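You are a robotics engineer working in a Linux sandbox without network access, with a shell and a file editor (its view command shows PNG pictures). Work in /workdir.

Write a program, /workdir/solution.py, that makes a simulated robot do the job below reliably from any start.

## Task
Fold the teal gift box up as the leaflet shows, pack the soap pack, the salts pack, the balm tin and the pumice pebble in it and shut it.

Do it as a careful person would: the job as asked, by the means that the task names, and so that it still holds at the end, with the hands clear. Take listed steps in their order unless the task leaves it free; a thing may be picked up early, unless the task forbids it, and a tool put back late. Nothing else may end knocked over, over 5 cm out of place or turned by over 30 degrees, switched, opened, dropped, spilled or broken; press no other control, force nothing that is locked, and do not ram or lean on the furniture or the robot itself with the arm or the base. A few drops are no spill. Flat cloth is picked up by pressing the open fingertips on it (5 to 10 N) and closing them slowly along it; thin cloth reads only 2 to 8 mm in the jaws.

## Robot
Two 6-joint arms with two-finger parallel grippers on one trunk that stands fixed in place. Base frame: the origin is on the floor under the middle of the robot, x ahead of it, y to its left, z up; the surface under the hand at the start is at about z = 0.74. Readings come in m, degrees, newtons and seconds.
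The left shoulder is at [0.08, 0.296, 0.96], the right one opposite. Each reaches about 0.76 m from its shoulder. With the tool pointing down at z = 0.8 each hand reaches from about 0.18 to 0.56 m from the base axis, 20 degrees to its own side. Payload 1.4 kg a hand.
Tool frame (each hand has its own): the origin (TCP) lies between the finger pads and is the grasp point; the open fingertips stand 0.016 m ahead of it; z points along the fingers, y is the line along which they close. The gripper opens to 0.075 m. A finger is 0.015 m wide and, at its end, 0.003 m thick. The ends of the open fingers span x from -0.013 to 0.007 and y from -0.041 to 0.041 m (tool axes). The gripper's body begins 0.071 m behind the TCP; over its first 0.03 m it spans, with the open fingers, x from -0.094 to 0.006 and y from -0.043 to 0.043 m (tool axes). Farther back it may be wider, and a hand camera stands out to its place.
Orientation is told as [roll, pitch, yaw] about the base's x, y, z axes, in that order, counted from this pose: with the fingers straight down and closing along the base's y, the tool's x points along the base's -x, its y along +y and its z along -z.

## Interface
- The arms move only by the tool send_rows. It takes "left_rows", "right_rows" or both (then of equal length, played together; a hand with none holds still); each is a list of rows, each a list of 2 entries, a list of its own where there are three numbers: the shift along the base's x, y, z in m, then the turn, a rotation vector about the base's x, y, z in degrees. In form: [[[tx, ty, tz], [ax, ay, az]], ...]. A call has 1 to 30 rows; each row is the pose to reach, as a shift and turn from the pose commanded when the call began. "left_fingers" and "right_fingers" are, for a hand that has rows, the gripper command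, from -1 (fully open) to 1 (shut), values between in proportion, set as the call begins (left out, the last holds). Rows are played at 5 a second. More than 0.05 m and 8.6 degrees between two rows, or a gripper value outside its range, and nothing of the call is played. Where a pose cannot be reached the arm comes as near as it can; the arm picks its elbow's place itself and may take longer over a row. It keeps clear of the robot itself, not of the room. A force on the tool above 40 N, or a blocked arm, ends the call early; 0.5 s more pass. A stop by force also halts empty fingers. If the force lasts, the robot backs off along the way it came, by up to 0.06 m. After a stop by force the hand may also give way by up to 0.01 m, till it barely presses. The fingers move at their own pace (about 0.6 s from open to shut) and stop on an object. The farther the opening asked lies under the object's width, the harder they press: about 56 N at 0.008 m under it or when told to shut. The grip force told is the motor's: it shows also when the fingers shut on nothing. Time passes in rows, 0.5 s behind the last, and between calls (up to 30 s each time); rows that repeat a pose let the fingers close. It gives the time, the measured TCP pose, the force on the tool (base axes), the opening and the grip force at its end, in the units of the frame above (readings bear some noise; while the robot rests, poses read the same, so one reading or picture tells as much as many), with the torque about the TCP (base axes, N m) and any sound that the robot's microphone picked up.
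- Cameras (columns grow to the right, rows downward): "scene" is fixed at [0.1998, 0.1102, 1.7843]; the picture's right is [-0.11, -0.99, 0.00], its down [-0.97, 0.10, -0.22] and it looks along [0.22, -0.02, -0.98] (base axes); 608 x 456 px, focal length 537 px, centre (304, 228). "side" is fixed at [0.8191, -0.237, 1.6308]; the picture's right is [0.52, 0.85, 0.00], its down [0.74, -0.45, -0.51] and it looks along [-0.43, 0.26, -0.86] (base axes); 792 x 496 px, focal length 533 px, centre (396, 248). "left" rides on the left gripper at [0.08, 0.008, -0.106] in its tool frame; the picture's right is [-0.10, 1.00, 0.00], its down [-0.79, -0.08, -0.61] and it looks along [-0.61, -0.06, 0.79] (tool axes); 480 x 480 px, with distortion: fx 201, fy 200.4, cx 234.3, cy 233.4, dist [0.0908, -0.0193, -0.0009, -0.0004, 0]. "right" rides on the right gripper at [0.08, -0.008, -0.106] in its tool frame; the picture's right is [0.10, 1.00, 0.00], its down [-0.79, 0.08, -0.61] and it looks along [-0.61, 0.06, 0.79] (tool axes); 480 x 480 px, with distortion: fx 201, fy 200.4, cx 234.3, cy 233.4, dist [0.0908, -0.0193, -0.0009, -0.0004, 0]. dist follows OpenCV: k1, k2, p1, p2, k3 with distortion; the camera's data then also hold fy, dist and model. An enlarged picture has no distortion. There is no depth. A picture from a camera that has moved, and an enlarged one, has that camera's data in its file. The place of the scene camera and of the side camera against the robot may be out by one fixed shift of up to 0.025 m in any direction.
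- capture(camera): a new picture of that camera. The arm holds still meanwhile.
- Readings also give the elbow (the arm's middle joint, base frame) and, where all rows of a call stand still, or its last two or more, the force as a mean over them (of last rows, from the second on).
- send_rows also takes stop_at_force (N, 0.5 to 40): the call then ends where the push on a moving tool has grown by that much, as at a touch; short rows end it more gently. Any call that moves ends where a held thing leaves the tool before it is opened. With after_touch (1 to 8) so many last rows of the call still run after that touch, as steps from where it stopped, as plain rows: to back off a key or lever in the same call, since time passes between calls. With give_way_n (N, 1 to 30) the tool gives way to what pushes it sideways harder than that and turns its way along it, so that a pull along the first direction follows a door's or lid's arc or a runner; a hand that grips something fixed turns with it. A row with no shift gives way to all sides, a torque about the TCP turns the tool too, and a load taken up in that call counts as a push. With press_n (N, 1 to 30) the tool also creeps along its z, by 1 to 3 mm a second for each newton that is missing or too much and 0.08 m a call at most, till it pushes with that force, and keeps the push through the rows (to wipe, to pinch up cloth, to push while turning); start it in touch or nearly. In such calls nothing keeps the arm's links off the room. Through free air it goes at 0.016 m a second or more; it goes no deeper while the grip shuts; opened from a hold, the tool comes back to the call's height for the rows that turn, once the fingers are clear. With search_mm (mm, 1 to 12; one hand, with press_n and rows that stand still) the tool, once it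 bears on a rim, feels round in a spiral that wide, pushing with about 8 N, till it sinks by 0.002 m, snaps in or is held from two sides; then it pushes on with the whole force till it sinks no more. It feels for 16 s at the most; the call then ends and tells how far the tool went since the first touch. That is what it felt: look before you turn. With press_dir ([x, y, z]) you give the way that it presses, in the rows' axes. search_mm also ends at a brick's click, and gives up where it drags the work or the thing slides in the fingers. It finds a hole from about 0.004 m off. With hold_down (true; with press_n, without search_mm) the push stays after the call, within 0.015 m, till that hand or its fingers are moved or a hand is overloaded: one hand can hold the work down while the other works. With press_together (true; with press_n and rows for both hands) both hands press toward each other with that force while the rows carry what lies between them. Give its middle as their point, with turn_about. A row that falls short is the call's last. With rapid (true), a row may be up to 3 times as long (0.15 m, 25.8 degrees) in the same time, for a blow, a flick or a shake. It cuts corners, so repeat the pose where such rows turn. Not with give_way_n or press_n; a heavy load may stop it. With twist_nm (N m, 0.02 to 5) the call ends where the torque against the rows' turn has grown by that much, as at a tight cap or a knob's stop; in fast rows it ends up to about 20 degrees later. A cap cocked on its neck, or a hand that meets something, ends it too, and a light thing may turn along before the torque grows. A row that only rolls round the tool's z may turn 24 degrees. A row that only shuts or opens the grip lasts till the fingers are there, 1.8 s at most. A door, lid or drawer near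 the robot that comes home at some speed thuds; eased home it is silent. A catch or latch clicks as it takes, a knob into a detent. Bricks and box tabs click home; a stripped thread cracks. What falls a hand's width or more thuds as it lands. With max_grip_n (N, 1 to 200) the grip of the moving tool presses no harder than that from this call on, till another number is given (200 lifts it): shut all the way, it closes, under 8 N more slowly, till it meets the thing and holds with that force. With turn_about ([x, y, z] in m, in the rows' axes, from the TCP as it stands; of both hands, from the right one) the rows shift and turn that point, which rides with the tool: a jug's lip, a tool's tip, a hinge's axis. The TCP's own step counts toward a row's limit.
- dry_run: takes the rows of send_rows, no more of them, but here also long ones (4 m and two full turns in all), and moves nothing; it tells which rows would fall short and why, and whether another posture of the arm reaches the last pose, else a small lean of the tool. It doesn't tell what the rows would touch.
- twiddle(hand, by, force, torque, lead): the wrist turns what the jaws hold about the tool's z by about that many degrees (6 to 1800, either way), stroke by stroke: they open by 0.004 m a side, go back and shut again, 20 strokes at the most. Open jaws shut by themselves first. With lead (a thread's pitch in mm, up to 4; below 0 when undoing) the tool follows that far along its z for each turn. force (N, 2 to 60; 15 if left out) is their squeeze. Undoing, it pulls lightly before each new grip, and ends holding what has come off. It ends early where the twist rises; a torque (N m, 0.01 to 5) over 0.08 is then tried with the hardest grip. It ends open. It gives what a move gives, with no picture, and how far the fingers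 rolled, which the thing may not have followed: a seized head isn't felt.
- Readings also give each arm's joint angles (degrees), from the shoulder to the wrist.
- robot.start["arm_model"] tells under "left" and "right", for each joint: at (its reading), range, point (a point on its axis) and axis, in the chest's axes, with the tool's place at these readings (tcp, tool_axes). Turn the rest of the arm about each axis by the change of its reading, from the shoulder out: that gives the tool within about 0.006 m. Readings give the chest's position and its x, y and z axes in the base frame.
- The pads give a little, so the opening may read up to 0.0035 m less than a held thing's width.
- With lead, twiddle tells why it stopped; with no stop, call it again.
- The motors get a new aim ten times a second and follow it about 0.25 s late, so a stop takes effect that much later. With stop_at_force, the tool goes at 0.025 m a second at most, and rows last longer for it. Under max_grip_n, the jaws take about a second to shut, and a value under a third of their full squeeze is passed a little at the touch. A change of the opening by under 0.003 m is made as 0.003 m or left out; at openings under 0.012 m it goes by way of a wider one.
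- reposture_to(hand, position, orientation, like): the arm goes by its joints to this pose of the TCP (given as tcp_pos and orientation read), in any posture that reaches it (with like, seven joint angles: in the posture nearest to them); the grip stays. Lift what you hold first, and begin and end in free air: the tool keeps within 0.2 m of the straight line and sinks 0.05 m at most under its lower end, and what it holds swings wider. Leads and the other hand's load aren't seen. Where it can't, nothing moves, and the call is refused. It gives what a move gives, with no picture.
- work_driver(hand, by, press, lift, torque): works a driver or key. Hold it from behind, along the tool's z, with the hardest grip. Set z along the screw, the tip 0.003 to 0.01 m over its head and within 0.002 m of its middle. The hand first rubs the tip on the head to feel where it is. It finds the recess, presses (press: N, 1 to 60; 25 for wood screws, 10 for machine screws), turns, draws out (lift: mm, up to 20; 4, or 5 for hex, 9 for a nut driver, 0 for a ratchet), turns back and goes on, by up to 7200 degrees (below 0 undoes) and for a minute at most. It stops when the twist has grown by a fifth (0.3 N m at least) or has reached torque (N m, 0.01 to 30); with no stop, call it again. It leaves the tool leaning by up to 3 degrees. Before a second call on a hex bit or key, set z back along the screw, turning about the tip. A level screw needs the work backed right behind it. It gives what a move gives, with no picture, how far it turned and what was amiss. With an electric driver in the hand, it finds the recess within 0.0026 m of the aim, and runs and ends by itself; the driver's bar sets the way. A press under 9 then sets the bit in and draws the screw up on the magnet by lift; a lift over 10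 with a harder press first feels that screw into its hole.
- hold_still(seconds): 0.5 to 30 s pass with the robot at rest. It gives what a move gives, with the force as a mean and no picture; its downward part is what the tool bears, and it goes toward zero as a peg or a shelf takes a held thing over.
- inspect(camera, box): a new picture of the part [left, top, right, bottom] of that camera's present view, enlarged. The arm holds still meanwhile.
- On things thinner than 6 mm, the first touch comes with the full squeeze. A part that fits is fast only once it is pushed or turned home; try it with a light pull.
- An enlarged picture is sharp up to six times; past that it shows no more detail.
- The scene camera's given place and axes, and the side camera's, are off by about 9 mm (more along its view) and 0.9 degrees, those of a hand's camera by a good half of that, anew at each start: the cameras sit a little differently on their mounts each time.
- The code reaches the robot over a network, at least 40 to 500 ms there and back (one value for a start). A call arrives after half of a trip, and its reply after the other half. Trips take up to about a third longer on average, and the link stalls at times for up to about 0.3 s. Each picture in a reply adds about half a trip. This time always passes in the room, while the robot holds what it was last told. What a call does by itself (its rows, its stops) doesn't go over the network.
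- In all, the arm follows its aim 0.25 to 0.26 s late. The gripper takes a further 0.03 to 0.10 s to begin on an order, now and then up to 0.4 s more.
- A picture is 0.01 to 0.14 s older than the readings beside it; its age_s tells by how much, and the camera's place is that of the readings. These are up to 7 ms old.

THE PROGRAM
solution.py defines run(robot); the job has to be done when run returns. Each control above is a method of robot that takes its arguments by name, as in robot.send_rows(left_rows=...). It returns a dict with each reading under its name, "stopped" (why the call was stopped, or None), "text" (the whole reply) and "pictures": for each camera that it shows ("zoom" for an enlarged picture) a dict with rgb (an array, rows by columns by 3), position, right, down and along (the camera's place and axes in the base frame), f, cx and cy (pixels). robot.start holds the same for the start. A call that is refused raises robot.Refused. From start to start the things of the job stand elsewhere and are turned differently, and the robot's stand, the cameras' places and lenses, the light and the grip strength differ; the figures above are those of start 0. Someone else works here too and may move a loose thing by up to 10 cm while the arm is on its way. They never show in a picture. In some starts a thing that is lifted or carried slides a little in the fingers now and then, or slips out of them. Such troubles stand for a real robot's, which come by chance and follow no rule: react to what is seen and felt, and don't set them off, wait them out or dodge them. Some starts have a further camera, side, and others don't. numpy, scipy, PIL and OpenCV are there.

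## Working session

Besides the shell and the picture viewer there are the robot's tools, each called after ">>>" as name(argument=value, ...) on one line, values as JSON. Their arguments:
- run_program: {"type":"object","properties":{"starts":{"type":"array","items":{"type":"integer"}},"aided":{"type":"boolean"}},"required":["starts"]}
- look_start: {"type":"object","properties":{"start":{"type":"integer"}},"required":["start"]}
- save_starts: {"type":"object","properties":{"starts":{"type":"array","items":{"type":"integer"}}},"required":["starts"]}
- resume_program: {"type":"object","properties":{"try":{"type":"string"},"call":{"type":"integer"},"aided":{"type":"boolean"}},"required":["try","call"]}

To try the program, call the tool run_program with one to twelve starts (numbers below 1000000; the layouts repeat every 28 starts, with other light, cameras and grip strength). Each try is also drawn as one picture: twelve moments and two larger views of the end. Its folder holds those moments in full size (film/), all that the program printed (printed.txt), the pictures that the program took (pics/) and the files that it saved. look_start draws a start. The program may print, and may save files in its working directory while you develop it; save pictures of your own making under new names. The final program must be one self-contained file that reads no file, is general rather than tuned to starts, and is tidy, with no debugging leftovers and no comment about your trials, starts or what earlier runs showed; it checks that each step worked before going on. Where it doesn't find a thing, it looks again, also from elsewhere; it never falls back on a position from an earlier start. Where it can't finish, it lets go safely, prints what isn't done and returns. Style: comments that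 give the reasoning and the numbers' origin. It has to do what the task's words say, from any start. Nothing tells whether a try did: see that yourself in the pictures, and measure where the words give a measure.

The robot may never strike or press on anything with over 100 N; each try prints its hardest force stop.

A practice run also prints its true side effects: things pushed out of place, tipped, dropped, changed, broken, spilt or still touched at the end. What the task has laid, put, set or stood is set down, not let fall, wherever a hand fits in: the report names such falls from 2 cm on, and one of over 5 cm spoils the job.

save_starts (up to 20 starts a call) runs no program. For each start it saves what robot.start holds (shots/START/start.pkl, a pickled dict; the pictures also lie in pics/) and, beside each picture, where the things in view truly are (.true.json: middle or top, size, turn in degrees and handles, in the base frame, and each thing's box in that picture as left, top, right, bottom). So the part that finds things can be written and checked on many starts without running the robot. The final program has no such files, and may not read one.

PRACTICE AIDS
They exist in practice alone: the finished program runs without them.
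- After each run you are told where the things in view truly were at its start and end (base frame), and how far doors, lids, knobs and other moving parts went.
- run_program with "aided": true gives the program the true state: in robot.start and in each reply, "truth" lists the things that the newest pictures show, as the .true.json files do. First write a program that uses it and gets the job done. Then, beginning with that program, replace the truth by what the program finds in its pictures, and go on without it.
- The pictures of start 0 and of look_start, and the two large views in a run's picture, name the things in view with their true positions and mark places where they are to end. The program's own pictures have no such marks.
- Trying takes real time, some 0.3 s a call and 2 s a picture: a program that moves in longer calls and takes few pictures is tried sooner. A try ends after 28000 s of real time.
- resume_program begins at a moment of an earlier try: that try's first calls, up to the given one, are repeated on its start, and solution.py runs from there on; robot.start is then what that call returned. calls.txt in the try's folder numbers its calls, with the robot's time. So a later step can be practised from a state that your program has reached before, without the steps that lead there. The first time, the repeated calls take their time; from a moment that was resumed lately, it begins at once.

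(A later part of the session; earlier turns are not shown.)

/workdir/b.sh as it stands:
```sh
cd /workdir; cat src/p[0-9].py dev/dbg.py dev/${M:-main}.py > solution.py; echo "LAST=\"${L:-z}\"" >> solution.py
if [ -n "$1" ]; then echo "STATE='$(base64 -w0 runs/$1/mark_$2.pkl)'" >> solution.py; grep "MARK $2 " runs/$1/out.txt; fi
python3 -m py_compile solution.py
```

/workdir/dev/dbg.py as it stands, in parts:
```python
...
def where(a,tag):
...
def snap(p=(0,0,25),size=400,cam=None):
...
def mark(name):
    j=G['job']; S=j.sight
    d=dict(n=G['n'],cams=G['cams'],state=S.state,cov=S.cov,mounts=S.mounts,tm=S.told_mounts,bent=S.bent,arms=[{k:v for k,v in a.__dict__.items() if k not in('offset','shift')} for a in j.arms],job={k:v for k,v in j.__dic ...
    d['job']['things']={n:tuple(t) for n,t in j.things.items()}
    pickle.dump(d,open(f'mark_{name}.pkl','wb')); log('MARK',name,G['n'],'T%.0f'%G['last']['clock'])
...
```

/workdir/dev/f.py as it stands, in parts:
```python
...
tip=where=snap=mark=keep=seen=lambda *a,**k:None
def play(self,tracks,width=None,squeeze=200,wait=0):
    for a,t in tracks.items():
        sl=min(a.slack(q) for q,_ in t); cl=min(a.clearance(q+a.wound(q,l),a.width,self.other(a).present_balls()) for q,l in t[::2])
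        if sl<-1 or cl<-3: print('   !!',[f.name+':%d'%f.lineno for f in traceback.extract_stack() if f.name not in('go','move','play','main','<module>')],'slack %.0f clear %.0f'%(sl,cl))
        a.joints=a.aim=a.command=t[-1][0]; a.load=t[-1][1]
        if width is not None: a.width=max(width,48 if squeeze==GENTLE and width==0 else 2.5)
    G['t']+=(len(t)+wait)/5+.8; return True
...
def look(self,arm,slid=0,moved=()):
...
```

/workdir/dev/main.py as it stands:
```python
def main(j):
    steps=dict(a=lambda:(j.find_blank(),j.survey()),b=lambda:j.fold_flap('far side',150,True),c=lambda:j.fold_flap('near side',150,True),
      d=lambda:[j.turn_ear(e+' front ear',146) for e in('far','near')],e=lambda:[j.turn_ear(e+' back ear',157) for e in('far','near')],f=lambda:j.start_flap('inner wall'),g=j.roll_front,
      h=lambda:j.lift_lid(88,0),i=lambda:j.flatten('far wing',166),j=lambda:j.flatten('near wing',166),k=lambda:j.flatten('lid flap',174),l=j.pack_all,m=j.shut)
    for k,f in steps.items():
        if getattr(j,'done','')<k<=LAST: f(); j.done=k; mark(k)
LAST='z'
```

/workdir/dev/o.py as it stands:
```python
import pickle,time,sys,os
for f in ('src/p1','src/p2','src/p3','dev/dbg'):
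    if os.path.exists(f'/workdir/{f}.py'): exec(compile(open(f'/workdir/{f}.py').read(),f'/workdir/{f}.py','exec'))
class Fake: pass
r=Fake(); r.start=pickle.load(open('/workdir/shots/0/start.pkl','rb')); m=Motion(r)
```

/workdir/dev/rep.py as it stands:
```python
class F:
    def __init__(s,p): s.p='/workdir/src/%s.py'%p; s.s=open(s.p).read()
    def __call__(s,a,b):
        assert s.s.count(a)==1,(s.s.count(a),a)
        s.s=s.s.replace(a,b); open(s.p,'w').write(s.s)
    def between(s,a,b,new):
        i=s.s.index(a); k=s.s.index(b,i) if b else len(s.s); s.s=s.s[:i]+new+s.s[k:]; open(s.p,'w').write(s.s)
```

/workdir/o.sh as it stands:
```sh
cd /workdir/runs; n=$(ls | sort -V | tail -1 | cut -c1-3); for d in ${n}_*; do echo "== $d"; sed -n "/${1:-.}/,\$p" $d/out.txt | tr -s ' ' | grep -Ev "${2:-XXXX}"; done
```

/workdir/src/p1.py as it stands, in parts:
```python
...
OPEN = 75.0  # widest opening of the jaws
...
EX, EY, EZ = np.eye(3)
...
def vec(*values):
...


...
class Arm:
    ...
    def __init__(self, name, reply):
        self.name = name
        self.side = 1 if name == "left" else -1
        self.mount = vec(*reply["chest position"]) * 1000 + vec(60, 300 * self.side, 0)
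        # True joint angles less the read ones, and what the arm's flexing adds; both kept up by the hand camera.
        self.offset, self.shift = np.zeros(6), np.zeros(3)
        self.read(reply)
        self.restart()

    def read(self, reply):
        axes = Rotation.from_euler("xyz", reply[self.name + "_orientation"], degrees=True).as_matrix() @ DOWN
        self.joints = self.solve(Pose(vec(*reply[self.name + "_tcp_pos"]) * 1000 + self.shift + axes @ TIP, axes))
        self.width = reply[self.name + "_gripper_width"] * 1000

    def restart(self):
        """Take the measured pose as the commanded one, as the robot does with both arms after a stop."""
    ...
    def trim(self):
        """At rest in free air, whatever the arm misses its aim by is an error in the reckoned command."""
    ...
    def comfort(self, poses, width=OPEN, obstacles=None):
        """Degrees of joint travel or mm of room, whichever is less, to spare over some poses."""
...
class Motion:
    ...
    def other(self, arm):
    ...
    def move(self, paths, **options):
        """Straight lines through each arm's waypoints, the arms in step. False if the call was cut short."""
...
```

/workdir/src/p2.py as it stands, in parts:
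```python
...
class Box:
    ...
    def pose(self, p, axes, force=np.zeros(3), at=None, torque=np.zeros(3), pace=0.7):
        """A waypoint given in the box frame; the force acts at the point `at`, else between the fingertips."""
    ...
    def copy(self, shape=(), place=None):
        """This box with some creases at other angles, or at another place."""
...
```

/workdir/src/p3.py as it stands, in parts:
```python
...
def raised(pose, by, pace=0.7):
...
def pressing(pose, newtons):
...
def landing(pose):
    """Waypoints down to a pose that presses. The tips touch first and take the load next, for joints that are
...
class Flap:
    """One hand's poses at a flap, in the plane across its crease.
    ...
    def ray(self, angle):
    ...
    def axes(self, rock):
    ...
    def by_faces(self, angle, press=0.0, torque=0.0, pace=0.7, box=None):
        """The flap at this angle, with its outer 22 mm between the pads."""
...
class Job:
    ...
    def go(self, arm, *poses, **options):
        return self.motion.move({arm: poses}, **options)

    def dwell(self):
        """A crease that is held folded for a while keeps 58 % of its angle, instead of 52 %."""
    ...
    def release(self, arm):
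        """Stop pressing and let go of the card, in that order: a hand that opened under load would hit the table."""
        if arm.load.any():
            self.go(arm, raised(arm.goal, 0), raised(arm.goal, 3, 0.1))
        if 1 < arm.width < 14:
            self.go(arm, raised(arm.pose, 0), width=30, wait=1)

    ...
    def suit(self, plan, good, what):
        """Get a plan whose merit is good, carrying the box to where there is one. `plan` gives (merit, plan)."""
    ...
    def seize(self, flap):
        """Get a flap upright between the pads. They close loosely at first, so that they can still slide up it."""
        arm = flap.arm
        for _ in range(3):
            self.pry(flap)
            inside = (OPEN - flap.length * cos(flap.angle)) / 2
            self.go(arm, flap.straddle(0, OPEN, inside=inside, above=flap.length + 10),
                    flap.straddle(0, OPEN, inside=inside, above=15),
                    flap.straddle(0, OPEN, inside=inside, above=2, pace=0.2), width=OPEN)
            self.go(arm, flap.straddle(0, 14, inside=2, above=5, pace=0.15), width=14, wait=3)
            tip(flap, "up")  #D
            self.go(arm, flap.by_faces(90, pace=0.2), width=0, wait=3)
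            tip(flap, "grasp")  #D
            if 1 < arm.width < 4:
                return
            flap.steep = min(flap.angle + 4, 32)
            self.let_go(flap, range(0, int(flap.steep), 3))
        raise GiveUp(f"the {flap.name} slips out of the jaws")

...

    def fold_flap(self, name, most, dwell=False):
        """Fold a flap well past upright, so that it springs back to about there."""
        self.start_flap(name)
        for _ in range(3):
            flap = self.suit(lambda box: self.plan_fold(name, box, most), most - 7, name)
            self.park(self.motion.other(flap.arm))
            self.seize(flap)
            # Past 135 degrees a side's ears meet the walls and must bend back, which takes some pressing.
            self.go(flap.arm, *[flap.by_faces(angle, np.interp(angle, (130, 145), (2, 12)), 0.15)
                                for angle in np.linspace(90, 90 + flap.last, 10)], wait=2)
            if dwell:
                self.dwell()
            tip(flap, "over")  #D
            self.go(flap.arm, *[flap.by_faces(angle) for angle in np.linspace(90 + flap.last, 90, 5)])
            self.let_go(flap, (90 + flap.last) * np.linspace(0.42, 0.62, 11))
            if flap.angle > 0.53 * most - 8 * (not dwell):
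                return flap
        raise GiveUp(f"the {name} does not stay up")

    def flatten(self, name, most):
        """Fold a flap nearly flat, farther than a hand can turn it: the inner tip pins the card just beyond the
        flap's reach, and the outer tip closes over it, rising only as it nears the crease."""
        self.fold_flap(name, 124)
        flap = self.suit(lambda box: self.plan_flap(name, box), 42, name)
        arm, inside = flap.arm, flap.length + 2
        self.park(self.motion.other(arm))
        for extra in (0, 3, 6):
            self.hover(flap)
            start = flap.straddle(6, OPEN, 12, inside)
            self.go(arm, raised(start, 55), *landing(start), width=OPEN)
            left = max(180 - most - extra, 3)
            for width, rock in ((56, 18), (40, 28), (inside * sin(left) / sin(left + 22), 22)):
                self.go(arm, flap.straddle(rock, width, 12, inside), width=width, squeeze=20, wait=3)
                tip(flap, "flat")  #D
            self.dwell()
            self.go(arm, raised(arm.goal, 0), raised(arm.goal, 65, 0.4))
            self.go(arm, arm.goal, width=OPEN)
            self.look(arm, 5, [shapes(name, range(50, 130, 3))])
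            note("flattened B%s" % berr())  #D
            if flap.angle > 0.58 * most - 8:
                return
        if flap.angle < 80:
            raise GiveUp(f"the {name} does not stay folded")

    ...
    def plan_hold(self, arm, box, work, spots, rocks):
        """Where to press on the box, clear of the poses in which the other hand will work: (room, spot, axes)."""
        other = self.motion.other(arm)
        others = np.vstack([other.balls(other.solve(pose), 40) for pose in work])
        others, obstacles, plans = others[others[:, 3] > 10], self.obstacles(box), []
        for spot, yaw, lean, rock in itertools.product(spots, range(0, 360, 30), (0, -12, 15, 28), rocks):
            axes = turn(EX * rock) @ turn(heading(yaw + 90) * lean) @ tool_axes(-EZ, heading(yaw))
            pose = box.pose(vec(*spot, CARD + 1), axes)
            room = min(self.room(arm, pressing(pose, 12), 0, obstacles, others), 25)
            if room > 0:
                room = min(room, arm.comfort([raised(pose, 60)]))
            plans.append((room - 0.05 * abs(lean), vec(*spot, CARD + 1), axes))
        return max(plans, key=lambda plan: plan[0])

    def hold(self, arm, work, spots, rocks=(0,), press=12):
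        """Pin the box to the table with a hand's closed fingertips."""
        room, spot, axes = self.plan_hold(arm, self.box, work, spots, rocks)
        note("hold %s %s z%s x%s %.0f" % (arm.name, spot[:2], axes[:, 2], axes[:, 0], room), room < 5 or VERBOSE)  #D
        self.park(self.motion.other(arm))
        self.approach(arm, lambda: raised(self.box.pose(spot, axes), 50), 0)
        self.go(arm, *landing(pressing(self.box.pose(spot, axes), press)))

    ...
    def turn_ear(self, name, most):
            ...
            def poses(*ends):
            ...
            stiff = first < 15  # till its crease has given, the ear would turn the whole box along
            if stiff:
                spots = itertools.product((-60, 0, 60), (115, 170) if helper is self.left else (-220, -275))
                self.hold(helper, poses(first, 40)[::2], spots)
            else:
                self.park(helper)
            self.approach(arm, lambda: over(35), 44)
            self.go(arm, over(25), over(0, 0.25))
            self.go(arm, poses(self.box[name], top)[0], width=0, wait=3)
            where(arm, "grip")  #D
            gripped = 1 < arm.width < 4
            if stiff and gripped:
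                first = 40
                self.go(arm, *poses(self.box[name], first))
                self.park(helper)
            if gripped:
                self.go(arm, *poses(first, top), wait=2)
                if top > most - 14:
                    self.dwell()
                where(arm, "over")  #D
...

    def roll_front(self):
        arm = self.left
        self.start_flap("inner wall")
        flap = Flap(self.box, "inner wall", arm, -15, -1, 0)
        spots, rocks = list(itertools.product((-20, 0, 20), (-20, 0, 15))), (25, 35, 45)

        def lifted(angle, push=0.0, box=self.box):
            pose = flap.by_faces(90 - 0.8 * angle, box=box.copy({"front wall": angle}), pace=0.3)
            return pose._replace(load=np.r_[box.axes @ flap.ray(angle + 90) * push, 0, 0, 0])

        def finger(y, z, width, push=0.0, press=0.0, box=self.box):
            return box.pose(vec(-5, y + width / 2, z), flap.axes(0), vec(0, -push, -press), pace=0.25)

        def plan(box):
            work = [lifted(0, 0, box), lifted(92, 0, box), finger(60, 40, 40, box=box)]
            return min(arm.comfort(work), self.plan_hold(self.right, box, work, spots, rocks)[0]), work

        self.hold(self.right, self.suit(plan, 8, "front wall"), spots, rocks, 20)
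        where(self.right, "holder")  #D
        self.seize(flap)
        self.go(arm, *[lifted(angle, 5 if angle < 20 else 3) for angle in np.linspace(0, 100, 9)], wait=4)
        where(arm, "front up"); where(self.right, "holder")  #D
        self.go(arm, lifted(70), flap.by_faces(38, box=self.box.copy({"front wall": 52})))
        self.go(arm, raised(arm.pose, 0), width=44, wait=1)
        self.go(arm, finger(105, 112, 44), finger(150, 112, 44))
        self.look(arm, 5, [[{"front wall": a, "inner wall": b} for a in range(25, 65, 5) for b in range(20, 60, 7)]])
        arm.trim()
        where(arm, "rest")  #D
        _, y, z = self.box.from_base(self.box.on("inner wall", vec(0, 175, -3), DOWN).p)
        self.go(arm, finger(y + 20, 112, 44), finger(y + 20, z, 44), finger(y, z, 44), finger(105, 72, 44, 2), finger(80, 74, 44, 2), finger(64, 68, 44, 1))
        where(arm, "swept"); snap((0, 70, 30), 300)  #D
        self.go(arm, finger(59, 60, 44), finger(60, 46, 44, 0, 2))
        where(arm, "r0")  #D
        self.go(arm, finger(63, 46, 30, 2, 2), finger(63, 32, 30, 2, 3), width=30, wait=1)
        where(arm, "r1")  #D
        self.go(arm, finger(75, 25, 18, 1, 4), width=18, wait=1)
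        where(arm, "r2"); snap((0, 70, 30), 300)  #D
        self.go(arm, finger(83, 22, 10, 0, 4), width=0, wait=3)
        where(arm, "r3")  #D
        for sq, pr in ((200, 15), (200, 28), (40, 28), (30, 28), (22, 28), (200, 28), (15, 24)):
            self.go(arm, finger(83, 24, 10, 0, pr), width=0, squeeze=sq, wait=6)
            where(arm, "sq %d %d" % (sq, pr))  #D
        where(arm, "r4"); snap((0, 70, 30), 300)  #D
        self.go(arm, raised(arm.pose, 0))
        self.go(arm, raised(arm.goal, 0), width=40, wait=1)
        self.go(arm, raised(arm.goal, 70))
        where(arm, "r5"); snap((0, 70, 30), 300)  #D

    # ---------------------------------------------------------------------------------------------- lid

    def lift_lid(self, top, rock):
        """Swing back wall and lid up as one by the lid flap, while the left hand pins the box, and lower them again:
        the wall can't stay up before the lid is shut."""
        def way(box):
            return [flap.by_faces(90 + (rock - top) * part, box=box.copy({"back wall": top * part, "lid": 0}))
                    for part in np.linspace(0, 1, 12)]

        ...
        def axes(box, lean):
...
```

```bash
cd /workdir && cat > /tmp/e.py <<'EOF'
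exec(open('/workdir/dev/rep.py').read()); rep=F('p3')
rep('''        def finger(y, z, width, push=0.0, press=0.0, box=self.box):
            return box.pose(vec(-5, y + width / 2, z), flap.axes(0), vec(0, -push, -press), pace=0.25)
''','''        def finger(y, z, width, push=0.0, press=0.0, rock=0.0, box=self.box):
            return box.pose(vec(-5, y, z) + flap.ray(rock) * width / 2, flap.axes(rock), vec(0, -push, -press), pace=0.3)
''')
rep.between('        self.go(arm, finger(y + 20, 112','        where(arm, "r1")','''        way = (y + 25, 112, 0), (y + 25, z, 0), (y, z, 0), (105, 72, 2), (80, 72, 3), (68, 63, 4), (58, 60, 6)
        self.go(arm, *[finger(y, z, 40, push, 0, -30) for y, z, push in way], width=40)
        where(arm, "swept"); snap((0, 70, 30), 300)  #D
        self.go(arm, finger(65, 54, 30, 6, 2, -22), finger(63, 38, 30, 6, 4), finger(63, 31, 30, 5, 5), width=30, wait=1)
''')
rep('finger(75, 25, 18, 1, 4)','finger(75, 25, 18, 3, 6)')
rep('finger(83, 22, 10, 0, 4)','finger(83, 22, 10, 2, 6)')
rep('finger(83, 24, 10, 0, pr)','finger(83, 24, 10, 2, pr)')
EOF
python3 /tmp/e.py; python3 dev/f.py 0 | cut -c1-200; L=g ./b.sh 054_start0 f
```

```text
0 ok 202 [406.  50.  -6.] T554  inner wall(406, 85, -6) lid(406, 50, -6)
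MARK f 250 T622
```

>>> resume_program(try="054_start0", call=250, aided=true)

```text
start 0: the program ran to its end; ended at 729 s after 55 calls; force stops 0; side effects: gift box front is still touched; picture: runs/058_start0/film.png
truly, at the start (base frame, m): teal gift box middle [0.386, 0.062, 0.741], turned -159.0 degrees; soap pack middle [0.326, 0.433, 0.751], turned -120.0 degrees; teal gift box inside top [0.387, 0.061, 0.743], turned -159.0 degrees; salts pack middle [0.531, -0.302, 0.751], turned -141.0 degrees; balm tin middle [0.316, -0.292, 0.75], turned 1.0 degrees; pumice pebble middle [0.446, 0.416, 0.751], turned 67.0 degrees; teal gift box inner wall middle [0.325, 0.221, 0.741], turned to 0.0 degrees (shut 90.0, open 0.0); teal gift box right back ear middle [0.311, -0.091, 0.741], turned to 0.0 degrees (shut 90.0, open 0.0); teal gift box wall top middle [0.335, 0.196, 0.741], turned to -0.0 degrees (shut 90.0, open 0.0); teal gift box front wall middle [0.344, 0.17, 0.741], turned to -0.0 degrees (shut 90.0, open 0.0); teal gift box right lid wing middle [0.361, -0.194, 0.741], turned to 0.0 degrees (shut 90.0, open 0.0); teal gift box back wall middle [0.428, -0.046, 0.741], turned to -0.0 degrees (shut 90.0, open 0.0); teal gift box right side middle [0.269, 0.017, 0.741], turned to 0.0 degrees (shut 90.0, open 0.0); teal gift box left front ear middle [0.461, 0.217, 0.741], turned to -0.0 degrees (shut 90.0, open 0.0); teal gift box right front ear middle [0.227, 0.126, 0.741], turned to -0.0 degrees (shut 90.0, open 0.0); teal gift box lid middle [0.468, -0.149, 0.741], turned to 0.0 degrees (shut 90.0, open 0.0)
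truly, at the end (base frame, m): teal gift box middle [0.405, 0.011, 0.742], turned 154.0 degrees; soap pack middle [0.326, 0.433, 0.751], turned -120.0 degrees; teal gift box inside top [0.404, 0.01, 0.743], turned 154.0 degrees; salts pack middle [0.53, -0.307, 0.751], turned -146.0 degrees; balm tin middle [0.297, -0.331, 0.75], turned 8.0 degrees; pumice pebble middle [0.446, 0.416, 0.751], turned 67.0 degrees; teal gift box front wall middle [0.455, 0.111, 0.755], turned to 33.7 degrees (shut 90.0, open 0.0); teal gift box wall top middle [0.465, 0.132, 0.77], turned to 5.4 degrees (shut 90.0, open 0.0); teal gift box inner wall middle [0.468, 0.139, 0.795], turned to 36.5 degrees (shut 90.0, open 0.0); teal gift box right front ear middle [0.378, 0.126, 0.768], turned to 86.0 degrees (shut 90.0, open 0.0); teal gift box left front ear middle [0.511, 0.059, 0.767], turned to 86.3 degrees (shut 90.0, open 0.0); teal gift box right side middle [0.312, 0.058, 0.766], turned to 84.1 degrees (shut 90.0, open 0.0); teal gift box left side middle [0.497, -0.034, 0.766], turned to 87.0 degrees (shut 90.0, open 0.0); teal gift box right back ear middle [0.297, -0.032, 0.768], turned to 92.4 degrees (shut 90.0, open 0.0); teal gift box left back ear middle [0.434, -0.1, 0.767], turned to 93.4 degrees (shut 90.0, open 0.0); teal gift box back wall middle [0.353, -0.092, 0.742], turned to -0.0 degrees (shut 90.0, open 0.0)
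truly, parts that move: teal gift box inner wall turns from 90 (shut) to 0 (open) degrees: 0 at the start, 0 to 70.4 on the way, 36.5 at the end; teal gift box right back ear turns from 90 (shut) to 0 (open) degrees: 0 at the start, 0 to 94.8 on the way, 92.4 at the end; teal gift box wall top turns from 90 (shut) to 0 (open) degrees: -0 at the start, -0 to 15.7 on the way, 5.4 at the end; teal gift box front wall turns from 90 (shut) to 0 (open) degrees: -0 at the start, -0.9 to 74.8 on the way, 33.7 at the end; teal gift box right lid wing turns from 90 (shut) to 0 (open) degrees: 0 at the start, 0 to 0 on the way, 0 at the end; teal gift box back wall turns from 90 (shut) to 0 (open) degrees: -0 at the start, -0.1 to 2.4 on the way, -0 at the end; teal gift box right side turns from 90 (shut) to 0 (open) degrees: 0 at the start, 0 to 84.5 on the way, 84.1 at the end; teal gift box left front ear turns from 90 (shut) to 0 (open) degrees: -0 at the start, -0 to 87.9 on the way, 86.3 at the end
```

```bash
cd /workdir && ./o.sh swept holder | cut -c1-150
```

```text
== 058_start0
288 swept l p[-8 42 60] e[ -3 -33 10] w39.6 g0 F[14 6 -2] B[-46 -88 0] fw48/40 nbe95/91
290 r1 l p[-9 52 29] e[ -4 -26 -2] w29.5 g0 F[1 2 6] B[ -54 -102 -1] fw20/40 wt9/0 iw57/40 nbe92/91
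291 r2 l p[-11 71 15] e[ -6 -13 -10] w18.5 g0 F[-3 0 4] B[ -54 -102 -1] fw12/40 wt6/0 iw42/40
293 r3 l p[-11 74 6] e[ -6 -14 -16] w0.0 g39 F[-7 -2 1] B[ -54 -102 -1] fw23/40 iw36/40
294 sq 200 15 l p[-12 74 1] e[ -7 -14 -23] w0.0 g39 F[-3 -1 4] B[ -54 -102 -1] 
295 sq 200 28 l p[-12 74 -2] e[ -7 -14 -26] w0.0 g39 F[-6 -2 16] B[ -54 -102 -1] 
296 sq 40 28 l p[-12 74 -2] e[ -7 -14 -26] w0.0 g39 F[-6 -2 16] B[ -54 -102 -1] 
297 sq 30 28 l p[-12 74 -2] e[ -7 -14 -26] w0.0 g39 F[-6 -2 16] B[ -54 -102 -1] 
298 sq 22 28 l p[-12 74 -2] e[ -7 -14 -26] w0.0 g39 F[-6 -1 16] B[ -54 -102 -1] 
299 sq 200 28 l p[-12 74 -2] e[ -7 -14 -26] w0.0 g39 F[-6 -1 16] B[ -54 -102 -1] 
300 sq 15 24 l p[-12 74 -1] e[ -7 -14 -25] w0.0 g39 F[-2 -1 14] B[ -54 -102 -1] 
300 r4 l p[-12 74 -1] e[ -7 -14 -25] w0.0 g39 F[-2 -1 14] B[ -54 -102 -1] 
304 r5 l p[-9 66 73] e[ 3 -8 4] w40.1 g0 F[-1 1 -3] B[ -54 -102 -1] fw34/40
MARK g 305 T728
```

```bash
cd /workdir && ./o.sh . | head -12 | cut -c1-150; ls runs/058_start0/*.jpg | xargs -n1 basename | tr '\n' ' '
```

```text
== 058_start0
255 holder r p[-20 -27 0] e[ 0 -7 -4] w0.0 g43 F[ 2 7 14] B[ 6 -1 0] wt2/0 iw?/27 lf?/50 fs87/88 ffe86/87 fbe94/94 ns84/83 nfe86/92 nbe92/90
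255 flap inner wall left c[-15. 146.5] f[-1. -0.] lean 0 0..40 
260 up w15 g7 t2 I(14 21) wt7/0 iw37/28 nfe86/91
261 grasp w8 g14 t2 I(9 33) wt13/0 iw51/28
265 free B[ 5 -2 0] wt5/0 iw26/36
265 flap inner wall left c[-15. 146.5] f[-1. -0.] lean 0 0..40 
 >> 270 row 5 (left): lost
270 up w14 g9 t1 I(7 22) wt11/0 iw48/33
271 grasp w4 g7 t-0 I(-1 29) wt16/0 iw67/33
275 free B[ 5 -2 0] wt5/0 iw33/39
275 flap inner wall left c[-15. 146.5] f[-1. -0.] lean 0 0..40 
s288.jpg s291.jpg s300.jpg s304.jpg v254.jpg v258.jpg v265.jpg v268.jpg v275.jpg v278.jpg v287.jpg 
```

```bash
cd /workdir && cat > /tmp/e.py <<'EOF'
exec(open('/workdir/dev/rep.py').read()); rep=F('p1')
rep('''        self.width = reply[self.name + "_gripper_width"] * 1000
''','''        self.width, self.squeeze = reply[self.name + "_gripper_width"] * 1000, reply[self.name + "_gripper_force"]
''')
rep('''        self.read(reply)
        self.restart()

    def read''','''        self.pin = None  # the pose in which this arm holds the box down, if it does
        self.read(reply)
        self.restart()

    def read''')
rep=F('p3')
rep('''        return self.motion.move({arm: poses}, **options)
''','''        other = self.motion.other(arm)
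        if other.pin and not other.load.any():  # a stop takes the pressure off both arms
            self.motion.move({other: [other.pin]})
        return self.motion.move({arm: poses}, **options)

    def clamp(self, arm, pose):
        """Shut the jaws in a pose, and tell whether they hold one card. On one that yields, they take their time."""
        for _ in range(4):
            if self.go(arm, pose, width=0, wait=3) and arm.squeeze > 33:
                break
        return 1 < arm.width < 4
''')
rep('''        if arm.load.any():
            self.go(arm, raised(arm.goal, 0), raised(arm.goal, 3, 0.1))''','''        arm.pin = None
        if arm.load.any():
            self.go(arm, raised(arm.goal, 0), raised(arm.goal, 3, 0.1))''')
rep('''            self.go(arm, flap.by_faces(90, pace=0.2), width=0, wait=3)
            tip(flap, "grasp")  #D
            if 1 < arm.width < 4:
                return
''','''            if self.clamp(arm, flap.by_faces(90, pace=0.2)):
                tip(flap, "grasp")  #D
                return
            tip(flap, "NO grasp")  #D
''')
rep('''            self.go(arm, poses(self.box[name], top)[0], width=0, wait=3)
            where(arm, "grip")  #D
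            gripped = 1 < arm.width < 4
''','''            gripped = self.clamp(arm, poses(self.box[name], top)[0])
            where(arm, "grip")  #D
''')
rep('''        self.go(arm, *landing(pressing(self.box.pose(spot, axes), press)))''','''        arm.pin = pressing(self.box.pose(spot, axes), press)
        self.go(arm, *landing(arm.pin))''')
EOF
python3 /tmp/e.py; sed -i 's/a.joints=a.aim=a.command=t\[-1\]\[0\];/a.joints=a.aim=a.command=t[-1][0]; a.squeeze=50;/' dev/f.py; python3 dev/f.py 0 | cut -c1-200; L=g ./b.sh 054_start0 f
```

```text
0 ok 202 [406.  50.  -6.] T554  inner wall(406, 85, -6) lid(406, 50, -6)
MARK f 250 T622
```

>>> resume_program(try="054_start0", call=250, aided=true)

```text
start 0: the program ran to its end; ended at 724 s after 51 calls; force stops 0; side effects: gift box is still touched; picture: runs/059_start0/film.png
truly, at the start (base frame, m): teal gift box middle [0.386, 0.062, 0.741], turned -159.0 degrees; soap pack middle [0.326, 0.433, 0.751], turned -120.0 degrees; teal gift box inside top [0.387, 0.061, 0.743], turned -159.0 degrees; salts pack middle [0.531, -0.302, 0.751], turned -141.0 degrees; balm tin middle [0.316, -0.292, 0.75], turned 1.0 degrees; pumice pebble middle [0.446, 0.416, 0.751], turned 67.0 degrees; teal gift box inner wall middle [0.325, 0.221, 0.741], turned to 0.0 degrees (shut 90.0, open 0.0); teal gift box right back ear middle [0.311, -0.091, 0.741], turned to 0.0 degrees (shut 90.0, open 0.0); teal gift box wall top middle [0.335, 0.196, 0.741], turned to -0.0 degrees (shut 90.0, open 0.0); teal gift box front wall middle [0.344, 0.17, 0.741], turned to -0.0 degrees (shut 90.0, open 0.0); teal gift box right lid wing middle [0.361, -0.194, 0.741], turned to 0.0 degrees (shut 90.0, open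 0.0); teal gift box back wall middle [0.428, -0.046, 0.741], turned to -0.0 degrees (shut 90.0, open 0.0); teal gift box right side middle [0.269, 0.017, 0.741], turned to 0.0 degrees (shut 90.0, open 0.0); teal gift box left front ear middle [0.461, 0.217, 0.741], turned to -0.0 degrees (shut 90.0, open 0.0); teal gift box right front ear middle [0.227, 0.126, 0.741], turned to -0.0 degrees (shut 90.0, open 0.0); teal gift box lid middle [0.468, -0.149, 0.741], turned to 0.0 degrees (shut 90.0, open 0.0)
truly, at the end (base frame, m): teal gift box middle [0.463, 0.111, 0.741], turned 155.0 degrees; soap pack middle [0.326, 0.433, 0.751], turned -120.0 degrees; teal gift box inside top [0.463, 0.11, 0.743], turned 155.0 degrees; salts pack middle [0.53, -0.307, 0.751], turned -146.0 degrees; balm tin middle [0.316, -0.292, 0.75], turned 1.0 degrees; pumice pebble middle [0.446, 0.416, 0.751], turned 67.0 degrees; teal gift box inner wall middle [0.51, 0.208, 0.801], turned to 79.5 degrees (shut 90.0, open 0.0); teal gift box right back ear middle [0.357, 0.065, 0.767], turned to 92.3 degrees (shut 90.0, open 0.0); teal gift box back wall middle [0.414, 0.007, 0.742], turned to 0.0 degrees (shut 90.0, open 0.0); teal gift box right side middle [0.37, 0.155, 0.766], turned to 85.6 degrees (shut 90.0, open 0.0); teal gift box wall top middle [0.516, 0.222, 0.782], turned to 5.6 degrees (shut 90.0, open 0.0); teal gift box front wall middle [0.509, 0.207, 0.761], turned to 52.0 degrees (shut 90.0, open 0.0); teal gift box left back ear middle [0.494, 0.001, 0.767], turned to 93.8 degrees (shut 90.0, open 0.0); teal gift box right front ear middle [0.435, 0.224, 0.768], turned to 86.4 degrees (shut 90.0, open 0.0); teal gift box left front ear middle [0.568, 0.161, 0.767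], turned to 86.7 degrees (shut 90.0, open 0.0); teal gift box left side middle [0.556, 0.067, 0.766], turned to 87.7 degrees (shut 90.0, open 0.0)
truly, parts that move: teal gift box inner wall turns from 90 (shut) to 0 (open) degrees: 0 at the start, 0 to 133.6 on the way, 79.5 at the end; teal gift box right back ear turns from 90 (shut) to 0 (open) degrees: 0 at the start, 0 to 92.3 on the way, 92.3 at the end; teal gift box wall top turns from 90 (shut) to 0 (open) degrees: -0 at the start, -0 to 16.9 on the way, 5.6 at the end; teal gift box front wall turns from 90 (shut) to 0 (open) degrees: -0 at the start, -0.9 to 90.7 on the way, 52 at the end; teal gift box right lid wing turns from 90 (shut) to 0 (open) degrees: 0 at the start, 0 to 0 on the way, 0 at the end; teal gift box back wall turns from 90 (shut) to 0 (open) degrees: -0 at the start, -0 to -0 on the way, 0 at the end; teal gift box right side turns from 90 (shut) to 0 (open) degrees: 0 at the start, 0 to 87.7 on the way, 85.6 at the end; teal gift box left front ear turns from 90 (shut) to 0 (open) degrees: -0 at the start, -0 to 96.3 on the way, 86.7 at the end
```

```bash
cd /workdir && ./o.sh . holder | cut -c1-150
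```

```text
== 059_start0
255 flap inner wall left c[-15. 146.5] f[-1. -0.] lean 0 0..40 
260 up w15 g7 t2 I(12 22) wt9/0 iw40/28 nfe86/91
264 NO grasp w7 g14 t1 I(5 32) wt14/0 iw55/28
268 free B[ 5 -3 0] wt5/0 iw30/39
268 flap inner wall left c[-15. 146.5] f[-1. -0.] lean 0 0..40 
273 up w15 g4 t-0 I(1 16) wt11/0 iw53/37
277 grasp w3 g11 t-1 I(-5 21) fw2/0 wt14/0 iw70/37
278 front up l p[-14 79 72] e[ 1 5 -4] w2.9 g11 F[ 8 5 -1] B[ 4 -3 0] fw90/0 wt2/0 iw19/37 ffe90/87 nfe90/91
283 rest l p[ -7 172 110] e[-2 -2 -2] w43.9 g0 F[-12 -6 -2] B[ 5 -2 0] fw46/47 iw35/37 ffe87/87 nfe86/89
284 swept l p[-12 63 56] e[ -7 -12 6] w40.3 g0 F[11 12 1] B[ 5 -3 0] fw91/47 wt11/0 iw53/37 ffe91/87 nfe91/89
286 r1 l p[ 2 69 48] e[ 7 -9 17] w30.5 g1 F[ 0 5 15] B[ 4 -4 0] wt17/0 iw87/37 ffe96/87 nfe93/89
287 r2 l p[ 1 78 47] e[ 6 -6 22] w19.7 g8 F[-9 -2 17] B[ 4 -5 0] wt13/0 iw102/37 ffe91/87 nfe91/89
289 r3 l p[ 1 83 47] e[ 6 -5 25] w10.1 g56 F[-8 -1 17] B[ 3 -5 0] iw122/37
290 sq 200 15 l p[ 1 84 46] e[ 6 -4 22] w8.2 g56 F[-1 0 22] B[ 3 -5 0] iw129/37 ns86/84
291 sq 200 28 l p[-2 83 38] e[ 3 -5 14] w7.7 g56 F[-3 -2 31] B[ 3 -5 0] iw131/37
292 sq 40 28 l p[-2 83 38] e[ 3 -5 14] w7.9 g34 F[ 1 0 32] B[ 3 -5 0] 
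293 sq 30 28 l p[-2 83 38] e[ 3 -5 14] w7.9 g28 F[ 0 -1 32] B[ 3 -5 0] 
294 sq 22 28 l p[-2 83 38] e[ 3 -5 14] w7.9 g23 F[ 0 -1 32] B[ 3 -5 0] 
295 sq 200 28 l p[-2 83 38] e[ 3 -5 14] w7.2 g56 F[-1 -1 30] B[ 3 -5 0] iw134/37
296 sq 15 24 l p[ 0 83 43] e[ 5 -5 19] w7.7 g20 F[-5 -1 29] B[ 3 -5 0] iw133/37
296 r4 l p[ 0 83 43] e[ 5 -5 19] w7.7 g20 F[-5 -1 29] B[ 3 -5 0] 
300 r5 l p[ 2 81 109] e[ 1 -2 -3] w39.6 g0 F[ 0 0 -3] B[ 3 -5 0] fw52/47 wt6/0 iw80/37 ffe87/87 nfe86/89
 1688, in run
 try: main(j)
 ~~~~^^^
 File "solution.py", line 1695, in main
 if getattr(j,'done','')<k<=LAST: f(); j.done=k; mark(k)
 ~~~~^^^
 File "solution.py", line 1676, in mark
 pickle.dump(d,open(f'mark_{name}.pkl','wb')); log('MARK',name,G['n'],'T%.0f'%G['last']['clock'])
 ~~~~~~~~~~~^^^^^^^^^^^^^^^^^^^^^^^^^^^^^^^^^
_pickle.PicklingError: Can't pickle <class '<run_path>.Pose'>: import of module '<run_path>' failed
```

```bash
cd /workdir && cat > /tmp/e.py <<'EOF'
exec(open('/workdir/dev/rep.py').read()); rep=F('p3')
rep('''        for _ in range(4):
            if self.go(arm, pose, width=0, wait=3) and arm.squeeze > 33:
                break
''','''        for squeeze in (50, 200, 45, 200):
            if self.go(arm, pose, width=0, squeeze=squeeze, wait=3) and arm.squeeze > 33:
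                break
            where(arm, "weak %d" % squeeze)  #D
''')
rep.between('        way = (y + 25, 112, 0)','        where(arm, "r1")','''        way = (y + 25, 112, 0), (y + 25, z, 0), (y, z, 0), (105, 70, 2), (82, 66, 3), (70, 58, 4), (60, 57, 5)
        self.go(arm, *[finger(y, z, 42, push, 0.6 * push, -35) for y, z, push in way], width=42)
        where(arm, "swept"); snap((0, 70, 30), 300)  #D
        self.go(arm, finger(66, 46, 30, 5, 4, -25), finger(63, 32, 30, 4, 5), width=30, wait=1)
''')
EOF
python3 /tmp/e.py; sed -i "s/if k not in('offset','shift')/if k not in('offset','shift','pin')/" dev/dbg.py; L=g ./b.sh 054_start0 f
```

```text
MARK f 250 T622
```

>>> resume_program(try="054_start0", call=250, aided=true)

```text
start 0: the program ran to its end; ended at 703 s after 35 calls; force stops 0; side effects: gift box is still touched; gift box inner is still touched; picture: runs/060_start0/film.png
truly, at the start (base frame, m): teal gift box middle [0.386, 0.062, 0.741], turned -159.0 degrees; soap pack middle [0.326, 0.433, 0.751], turned -120.0 degrees; teal gift box inside top [0.387, 0.061, 0.743], turned -159.0 degrees; salts pack middle [0.531, -0.302, 0.751], turned -141.0 degrees; balm tin middle [0.316, -0.292, 0.75], turned 1.0 degrees; pumice pebble middle [0.446, 0.416, 0.751], turned 67.0 degrees; teal gift box inner wall middle [0.325, 0.221, 0.741], turned to 0.0 degrees (shut 90.0, open 0.0); teal gift box right back ear middle [0.311, -0.091, 0.741], turned to 0.0 degrees (shut 90.0, open 0.0); teal gift box wall top middle [0.335, 0.196, 0.741], turned to -0.0 degrees (shut 90.0, open 0.0); teal gift box front wall middle [0.344, 0.17, 0.741], turned to -0.0 degrees (shut 90.0, open 0.0); teal gift box right lid wing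 middle [0.361, -0.194, 0.741], turned to 0.0 degrees (shut 90.0, open 0.0); teal gift box back wall middle [0.428, -0.046, 0.741], turned to -0.0 degrees (shut 90.0, open 0.0); teal gift box right side middle [0.269, 0.017, 0.741], turned to 0.0 degrees (shut 90.0, open 0.0); teal gift box left front ear middle [0.461, 0.217, 0.741], turned to -0.0 degrees (shut 90.0, open 0.0); teal gift box right front ear middle [0.227, 0.126, 0.741], turned to -0.0 degrees (shut 90.0, open 0.0); teal gift box lid middle [0.468, -0.149, 0.741], turned to 0.0 degrees (shut 90.0, open 0.0)
truly, at the end (base frame, m): teal gift box middle [0.461, 0.111, 0.741], turned 155.0 degrees; soap pack middle [0.326, 0.433, 0.751], turned -120.0 degrees; teal gift box inside top [0.46, 0.109, 0.743], turned 155.0 degrees; salts pack middle [0.53, -0.307, 0.751], turned -146.0 degrees; balm tin middle [0.316, -0.292, 0.75], turned 1.0 degrees; pumice pebble middle [0.446, 0.416, 0.751], turned 67.0 degrees; teal gift box inner wall middle [0.504, 0.205, 0.815], turned to 36.8 degrees (shut 90.0, open 0.0); teal gift box wall top middle [0.507, 0.212, 0.789], turned to 5.7 degrees (shut 90.0, open 0.0); teal gift box front wall middle [0.503, 0.202, 0.764], turned to 67.6 degrees (shut 90.0, open 0.0); teal gift box right back ear middle [0.355, 0.064, 0.768], turned to 92.2 degrees (shut 90.0, open 0.0); teal gift box back wall middle [0.413, 0.005, 0.741], turned to 0.0 degrees (shut 90.0, open 0.0); teal gift box right side middle [0.366, 0.154, 0.766], turned to 83.9 degrees (shut 90.0, open 0.0); teal gift box right front ear middle [0.43, 0.224, 0.768], turned to 86.4 degrees (shut 90.0, open 0.0); teal gift box left front ear middle [0.565, 0.162, 0.767], turned to 86.9 degrees (shut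 90.0, open 0.0); teal gift box left back ear middle [0.494, 0.0, 0.767], turned to 93.8 degrees (shut 90.0, open 0.0); teal gift box left side middle [0.555, 0.068, 0.766], turned to 86.6 degrees (shut 90.0, open 0.0)
truly, parts that move: teal gift box inner wall turns from 90 (shut) to 0 (open) degrees: 0 at the start, 0 to 73.4 on the way, 36.8 at the end; teal gift box right back ear turns from 90 (shut) to 0 (open) degrees: 0 at the start, 0 to 92.3 on the way, 92.2 at the end; teal gift box wall top turns from 90 (shut) to 0 (open) degrees: -0 at the start, -0 to 14.9 on the way, 5.7 at the end; teal gift box front wall turns from 90 (shut) to 0 (open) degrees: -0 at the start, -0.9 to 90.7 on the way, 67.6 at the end; teal gift box right lid wing turns from 90 (shut) to 0 (open) degrees: 0 at the start, 0 to 0 on the way, 0 at the end; teal gift box back wall turns from 90 (shut) to 0 (open) degrees: -0 at the start, -0 to -0 on the way, 0 at the end; teal gift box right side turns from 90 (shut) to 0 (open) degrees: 0 at the start, 0 to 84.5 on the way, 83.9 at the end; teal gift box left front ear turns from 90 (shut) to 0 (open) degrees: -0 at the start, -0 to 93.5 on the way, 86.9 at the end
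```

```bash
cd /workdir && ./o.sh . holder | cut -c1-150
```

```text
== 060_start0
255 flap inner wall left c[-15. 146.5] f[-1. -0.] lean 0 0..40 
260 up w15 g6 t2 I(11 22) wt9/0 iw42/27 nfe86/91
261 grasp w2 g50 t-1 I(-2 34) wt15/0 iw73/27
262 front up l p[-18 92 83] e[-3 18 6] w1.9 g50 F[8 6 3] B[ 4 -3 0] fw68/0 wt8/0 iw38/27
267 rest l p[-11 179 110] e[-6 6 -1] w44.4 g0 F[-10 -5 -2] B[ 5 -3 0] fw33/37 wt5/0 iw37/38
268 swept l p[ 2 97 22] e[ 7 20 -23] w40.8 g0 F[12 12 -6] B[ 1 -6 0] fw91/37 ffe92/87 nfe91/89
270 r1 l p[ 5 101 39] e[10 23 7] w29.3 g0 F[10 10 6] B[ 0 -7 0] nfe92/89
271 r2 l p[ -2 101 23] e[ 3 17 -2] w17.8 g0 F[-4 3 8] B[ 0 -7 0] 
273 r3 l p[-7 97 11] e[ -2 9 -11] w0.0 g43 F[-11 -2 5] B[ 0 -7 0] ffe90/87 nfe90/89
274 sq 200 15 l p[-7 97 10] e[ -2 9 -14] w0.0 g43 F[-4 1 8] B[ 0 -7 0] 
275 sq 200 28 l p[-7 96 7] e[ -2 8 -17] w0.0 g43 F[-7 1 20] B[ 0 -7 0] 
276 sq 40 28 l p[-7 96 7] e[ -2 8 -17] w0.0 g43 F[-9 1 21] B[ 0 -7 0] 
277 sq 30 28 l p[-7 96 7] e[ -2 8 -17] w0.0 g43 F[-8 0 21] B[ 0 -7 0] 
278 sq 22 28 l p[-7 96 7] e[ -2 8 -17] w0.0 g43 F[-5 1 20] B[ 0 -7 0] 
279 sq 200 28 l p[-7 96 7] e[ -2 8 -17] w0.0 g43 F[-7 1 20] B[ 0 -7 0] 
280 sq 15 24 l p[ -6 100 -1] e[ -1 12 -25] w0.0 g43 F[ 1 4 14] B[ 0 -7 0] 
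280 r4 l p[ -6 100 -1] e[ -1 12 -25] w0.0 g43 F[ 1 4 14] B[ 0 -7 0] 
284 r5 l p[-11 122 68] e[-5 22 -1] w39.8 g0 F[-2 2 -4] B[ 0 -7 0] fw68/37 ffe87/87 nfe86/89
MARK g 285 T702
```

```bash
cd /workdir; cat > /tmp/e.py <<'EOF'
exec(open('/workdir/dev/rep.py').read()); rep=F('p3')
rep('def fold_flap(self, name, most, dwell=False):','def fold_flap(self, name, most, least):')
rep('''            if dwell:
                self.dwell()''','''            if most > 130:
                self.dwell()''')
rep('if flap.angle > 0.53 * most - 8 * (not dwell):','if flap.angle > least:')
rep('self.fold_flap(name, 124)','self.fold_flap(name, 124, 54)')
rep('np.interp(angle, (130, 145), (2, 12)), 0.15)','np.interp(angle, (130, 145), (2, 12 if "side" in name else 3)), 0.15)')
rep.between('    def roll_front(self):','    # ---------------------------------------------------------------------------------------------- lid','''    def roll_front(self):
        arm = self.left
        self.fold_flap("inner wall", 150, 66)
        flap = Flap(self.box, "inner wall", arm, -15, -1, 0)
        spots, rocks = list(itertools.product((-20, 0, 20), (-20, 0, 15))), (25, 35, 45)

        def lifted(angle, push=0.0, box=self.box):
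            pose = flap.by_faces(90 - 0.7 * angle, box=box.copy({"front wall": angle}), pace=0.3)
            return pose._replace(load=np.r_[box.axes @ flap.ray(angle + 90) * push, 0, 0, 0])

        def thumb(y, z, width, rock=0.0, push=0.0, press=0.0, torque=0.0, box=self.box):
            tip = vec(-5, y, z)
            return box.pose(tip - flap.ray(rock) * width / 2, flap.axes(rock), vec(0, -push, -press), tip, EX * torque, 0.3)

        def plan(box):
            work = [lifted(0, 0, box), lifted(75, 0, box), thumb(93, 20, 34, box=box), thumb(93, 30, OPEN, -40, box=box)]
            return min(arm.comfort(work), self.plan_hold(self.right, box, work, spots, rocks)[0]), work

        self.hold(self.right, self.suit(plan, 8, "front wall"), spots, rocks, 22)
        where(self.right, "holder")  #D
        self.seize(flap)
        self.go(arm, *[lifted(angle, 5 if angle < 20 else 3) for angle in np.linspace(0, 80, 9)], wait=10)
        where(arm, "front up"); where(self.right, "holder")  #D
        self.go(arm, lifted(55), lifted(30))
        self.go(arm, raised(arm.pose, 0), width=OPEN, wait=1)
        self.go(arm, raised(arm.goal, 45), thumb(165, 100, OPEN, -20), thumb(165, 65, OPEN, -40))
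        self.look(arm, 5, [[{"front wall": a, "inner wall": b} for a in range(15, 60, 5) for b in range(45, 100, 7)]])
        arm.trim()
        where(arm, "rest")  #D
        self.go(arm, thumb(165, 14, OPEN, -40), thumb(130, 14, OPEN, -40), thumb(115, 22, OPEN, -40, 2),
                thumb(103, 27, OPEN, -40, 4), thumb(93, 28, OPEN, -40, 6), wait=2)
        where(arm, "A"); snap((0, 70, 30), 300)  #D
        self.go(arm, thumb(93, 28, 38, -40, 6), thumb(93, 28, 38, -25, 5, 2), width=38, wait=1)
        where(arm, "B")  #D
        self.go(arm, thumb(93, 26, 28, -15, 5, 3), thumb(93, 24, 28, 0, 4, 4), width=28, wait=1)
        where(arm, "C")  #D
        self.go(arm, thumb(93, 15, 17, 0, 2, 6), width=17, wait=2)
        where(arm, "D"); snap((0, 70, 30), 300)  #D
        for sq, pr, rk in ((50, 8, 0), (25, 20, 0), (24, 28, 0), (35, 20, 8), (36, 20, 16), (50, 20, 0)):
            self.go(arm, thumb(93 + 0.3 * rk, 15, 10 + 0.6 * rk, rk, 1, pr, rk / 16), width=0, squeeze=sq, wait=6)
            where(arm, "sq %d %d %d" % (sq, pr, rk))  #D
        snap((0, 70, 30), 300)  #D
        self.go(arm, raised(arm.pose, 0))
        self.go(arm, raised(arm.goal, 0), width=40, wait=1)
        self.go(arm, raised(arm.goal, 80))
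        where(arm, "r5"); snap((0, 70, 30), 300)  #D

''')
EOF
python3 /tmp/e.py; sed -i "s/150,True/150,80/g" dev/main.py; python3 dev/f.py 0 -v | grep -A4 'inner\|!!' | cut -c1-200; L=g ./b.sh 054_start0 f
```

```text
   flap inner wall left c[-22.  146.5] f[-1. -0.] lean -6 0..60
   flap inner wall left c[-22.  146.5] f[-1. -0.] lean -12 0..60
   free BNone
   hold right [ 20. -20.] z[ 0.   0.6 -0.8] x[ 0.5 -0.7 -0.5] 25
   flap inner wall left c[-15.  146.5] f[-1. -0.] lean 0 0..40
   !! ['rf:27', 'roll_front:621'] slack 23 clear -5
   !! ['rf:27', 'roll_front:623'] slack 25 clear -3
   hold left [-30. -20.] z[ 0.  -0.3 -1. ] x[-0.9  0.5 -0.1] 25
   flap lid flap right c[ -30.  -312.6] f[-1.  0.] lean 28 0..40
   free BNone
   flap far wing right c[  97. -220.] f[ 0. -1.] lean 0 0..60
--
0 ok 202 [406.  50.  -6.] T578  inner wall(406, 85, -6) lid(406, 50, -6)
MARK f 250 T622
```

>>> resume_program(try="054_start0", call=250, aided=true)

```text
start 0: the program ran to its end; ended at 804 s after 81 calls; force stops 0; side effects: gift box is still touched; gift box roll is still touched; gift box inner is still touched; picture: runs/061_start0/film.png
truly, at the start (base frame, m): teal gift box middle [0.386, 0.062, 0.741], turned -159.0 degrees; soap pack middle [0.326, 0.433, 0.751], turned -120.0 degrees; teal gift box inside top [0.387, 0.061, 0.743], turned -159.0 degrees; salts pack middle [0.531, -0.302, 0.751], turned -141.0 degrees; balm tin middle [0.316, -0.292, 0.75], turned 1.0 degrees; pumice pebble middle [0.446, 0.416, 0.751], turned 67.0 degrees; teal gift box inner wall middle [0.325, 0.221, 0.741], turned to 0.0 degrees (shut 90.0, open 0.0); teal gift box right back ear middle [0.311, -0.091, 0.741], turned to 0.0 degrees (shut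 90.0, open 0.0); teal gift box wall top middle [0.335, 0.196, 0.741], turned to -0.0 degrees (shut 90.0, open 0.0); teal gift box front wall middle [0.344, 0.17, 0.741], turned to -0.0 degrees (shut 90.0, open 0.0); teal gift box right lid wing middle [0.361, -0.194, 0.741], turned to 0.0 degrees (shut 90.0, open 0.0); teal gift box back wall middle [0.428, -0.046, 0.741], turned to -0.0 degrees (shut 90.0, open 0.0); teal gift box right side middle [0.269, 0.017, 0.741], turned to 0.0 degrees (shut 90.0, open 0.0); teal gift box left front ear middle [0.461, 0.217, 0.741], turned to -0.0 degrees (shut 90.0, open 0.0); teal gift box right front ear middle [0.227, 0.126, 0.741], turned to -0.0 degrees (shut 90.0, open 0.0); teal gift box lid middle [0.468, -0.149, 0.741], turned to 0.0 degrees (shut 90.0, open 0.0)
truly, at the end (base frame, m): teal gift box middle [0.412, 0.079, 0.761], turned 173.0 degrees; soap pack middle [0.326, 0.433, 0.751], turned -120.0 degrees; teal gift box inside top [0.411, 0.077, 0.762], turned 173.0 degrees; salts pack middle [0.53, -0.307, 0.751], turned -146.0 degrees; balm tin middle [0.316, -0.292, 0.75], turned 1.0 degrees; pumice pebble middle [0.446, 0.416, 0.751], turned 67.0 degrees; teal gift box inner wall middle [0.421, 0.159, 0.837], turned to 92.0 degrees (shut 90.0, open 0.0); teal gift box wall top middle [0.424, 0.181, 0.83], turned to 3.6 degrees (shut 90.0, open 0.0); teal gift box front wall middle [0.423, 0.174, 0.804], turned to 62.0 degrees (shut 90.0, open 0.0); teal gift box right front ear middle [0.348, 0.169, 0.806], turned to 86.5 degrees (shut 90.0, open 0.0); teal gift box left front ear middle [0.493, 0.151, 0.803], turned to 88.3 degrees (shut 90.0, open 0.0); teal gift box right back ear middle [0.325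, -0.003, 0.768], turned to 91.6 degrees (shut 90.0, open 0.0); teal gift box right side middle [0.308, 0.086, 0.785], turned to 85.6 degrees (shut 90.0, open 0.0); teal gift box back wall middle [0.398, -0.034, 0.741], turned to 12.3 degrees (shut 90.0, open 0.0); teal gift box left back ear middle [0.475, -0.019, 0.766], turned to 93.2 degrees (shut 90.0, open 0.0); teal gift box left side middle [0.512, 0.061, 0.785], turned to 90.6 degrees (shut 90.0, open 0.0)
truly, parts that move: teal gift box inner wall turns from 90 (shut) to 0 (open) degrees: 0 at the start, 0 to 116.5 on the way, 92 at the end; teal gift box right back ear turns from 90 (shut) to 0 (open) degrees: 0 at the start, 0 to 92.3 on the way, 91.6 at the end; teal gift box wall top turns from 90 (shut) to 0 (open) degrees: -0 at the start, -3.4 to 14.4 on the way, 3.6 at the end; teal gift box front wall turns from 90 (shut) to 0 (open) degrees: -0 at the start, -0.9 to 90.5 on the way, 62 at the end; teal gift box right lid wing turns from 90 (shut) to 0 (open) degrees: 0 at the start, 0 to 0.2 on the way, 0.2 at the end; teal gift box back wall turns from 90 (shut) to 0 (open) degrees: -0 at the start, -0.1 to 12.3 on the way, 12.3 at the end; teal gift box right side turns from 90 (shut) to 0 (open) degrees: 0 at the start, 0 to 92 on the way, 85.6 at the end; teal gift box left front ear turns from 90 (shut) to 0 (open) degrees: -0 at the start, -0 to 114.2 on the way, 88.3 at the end
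```

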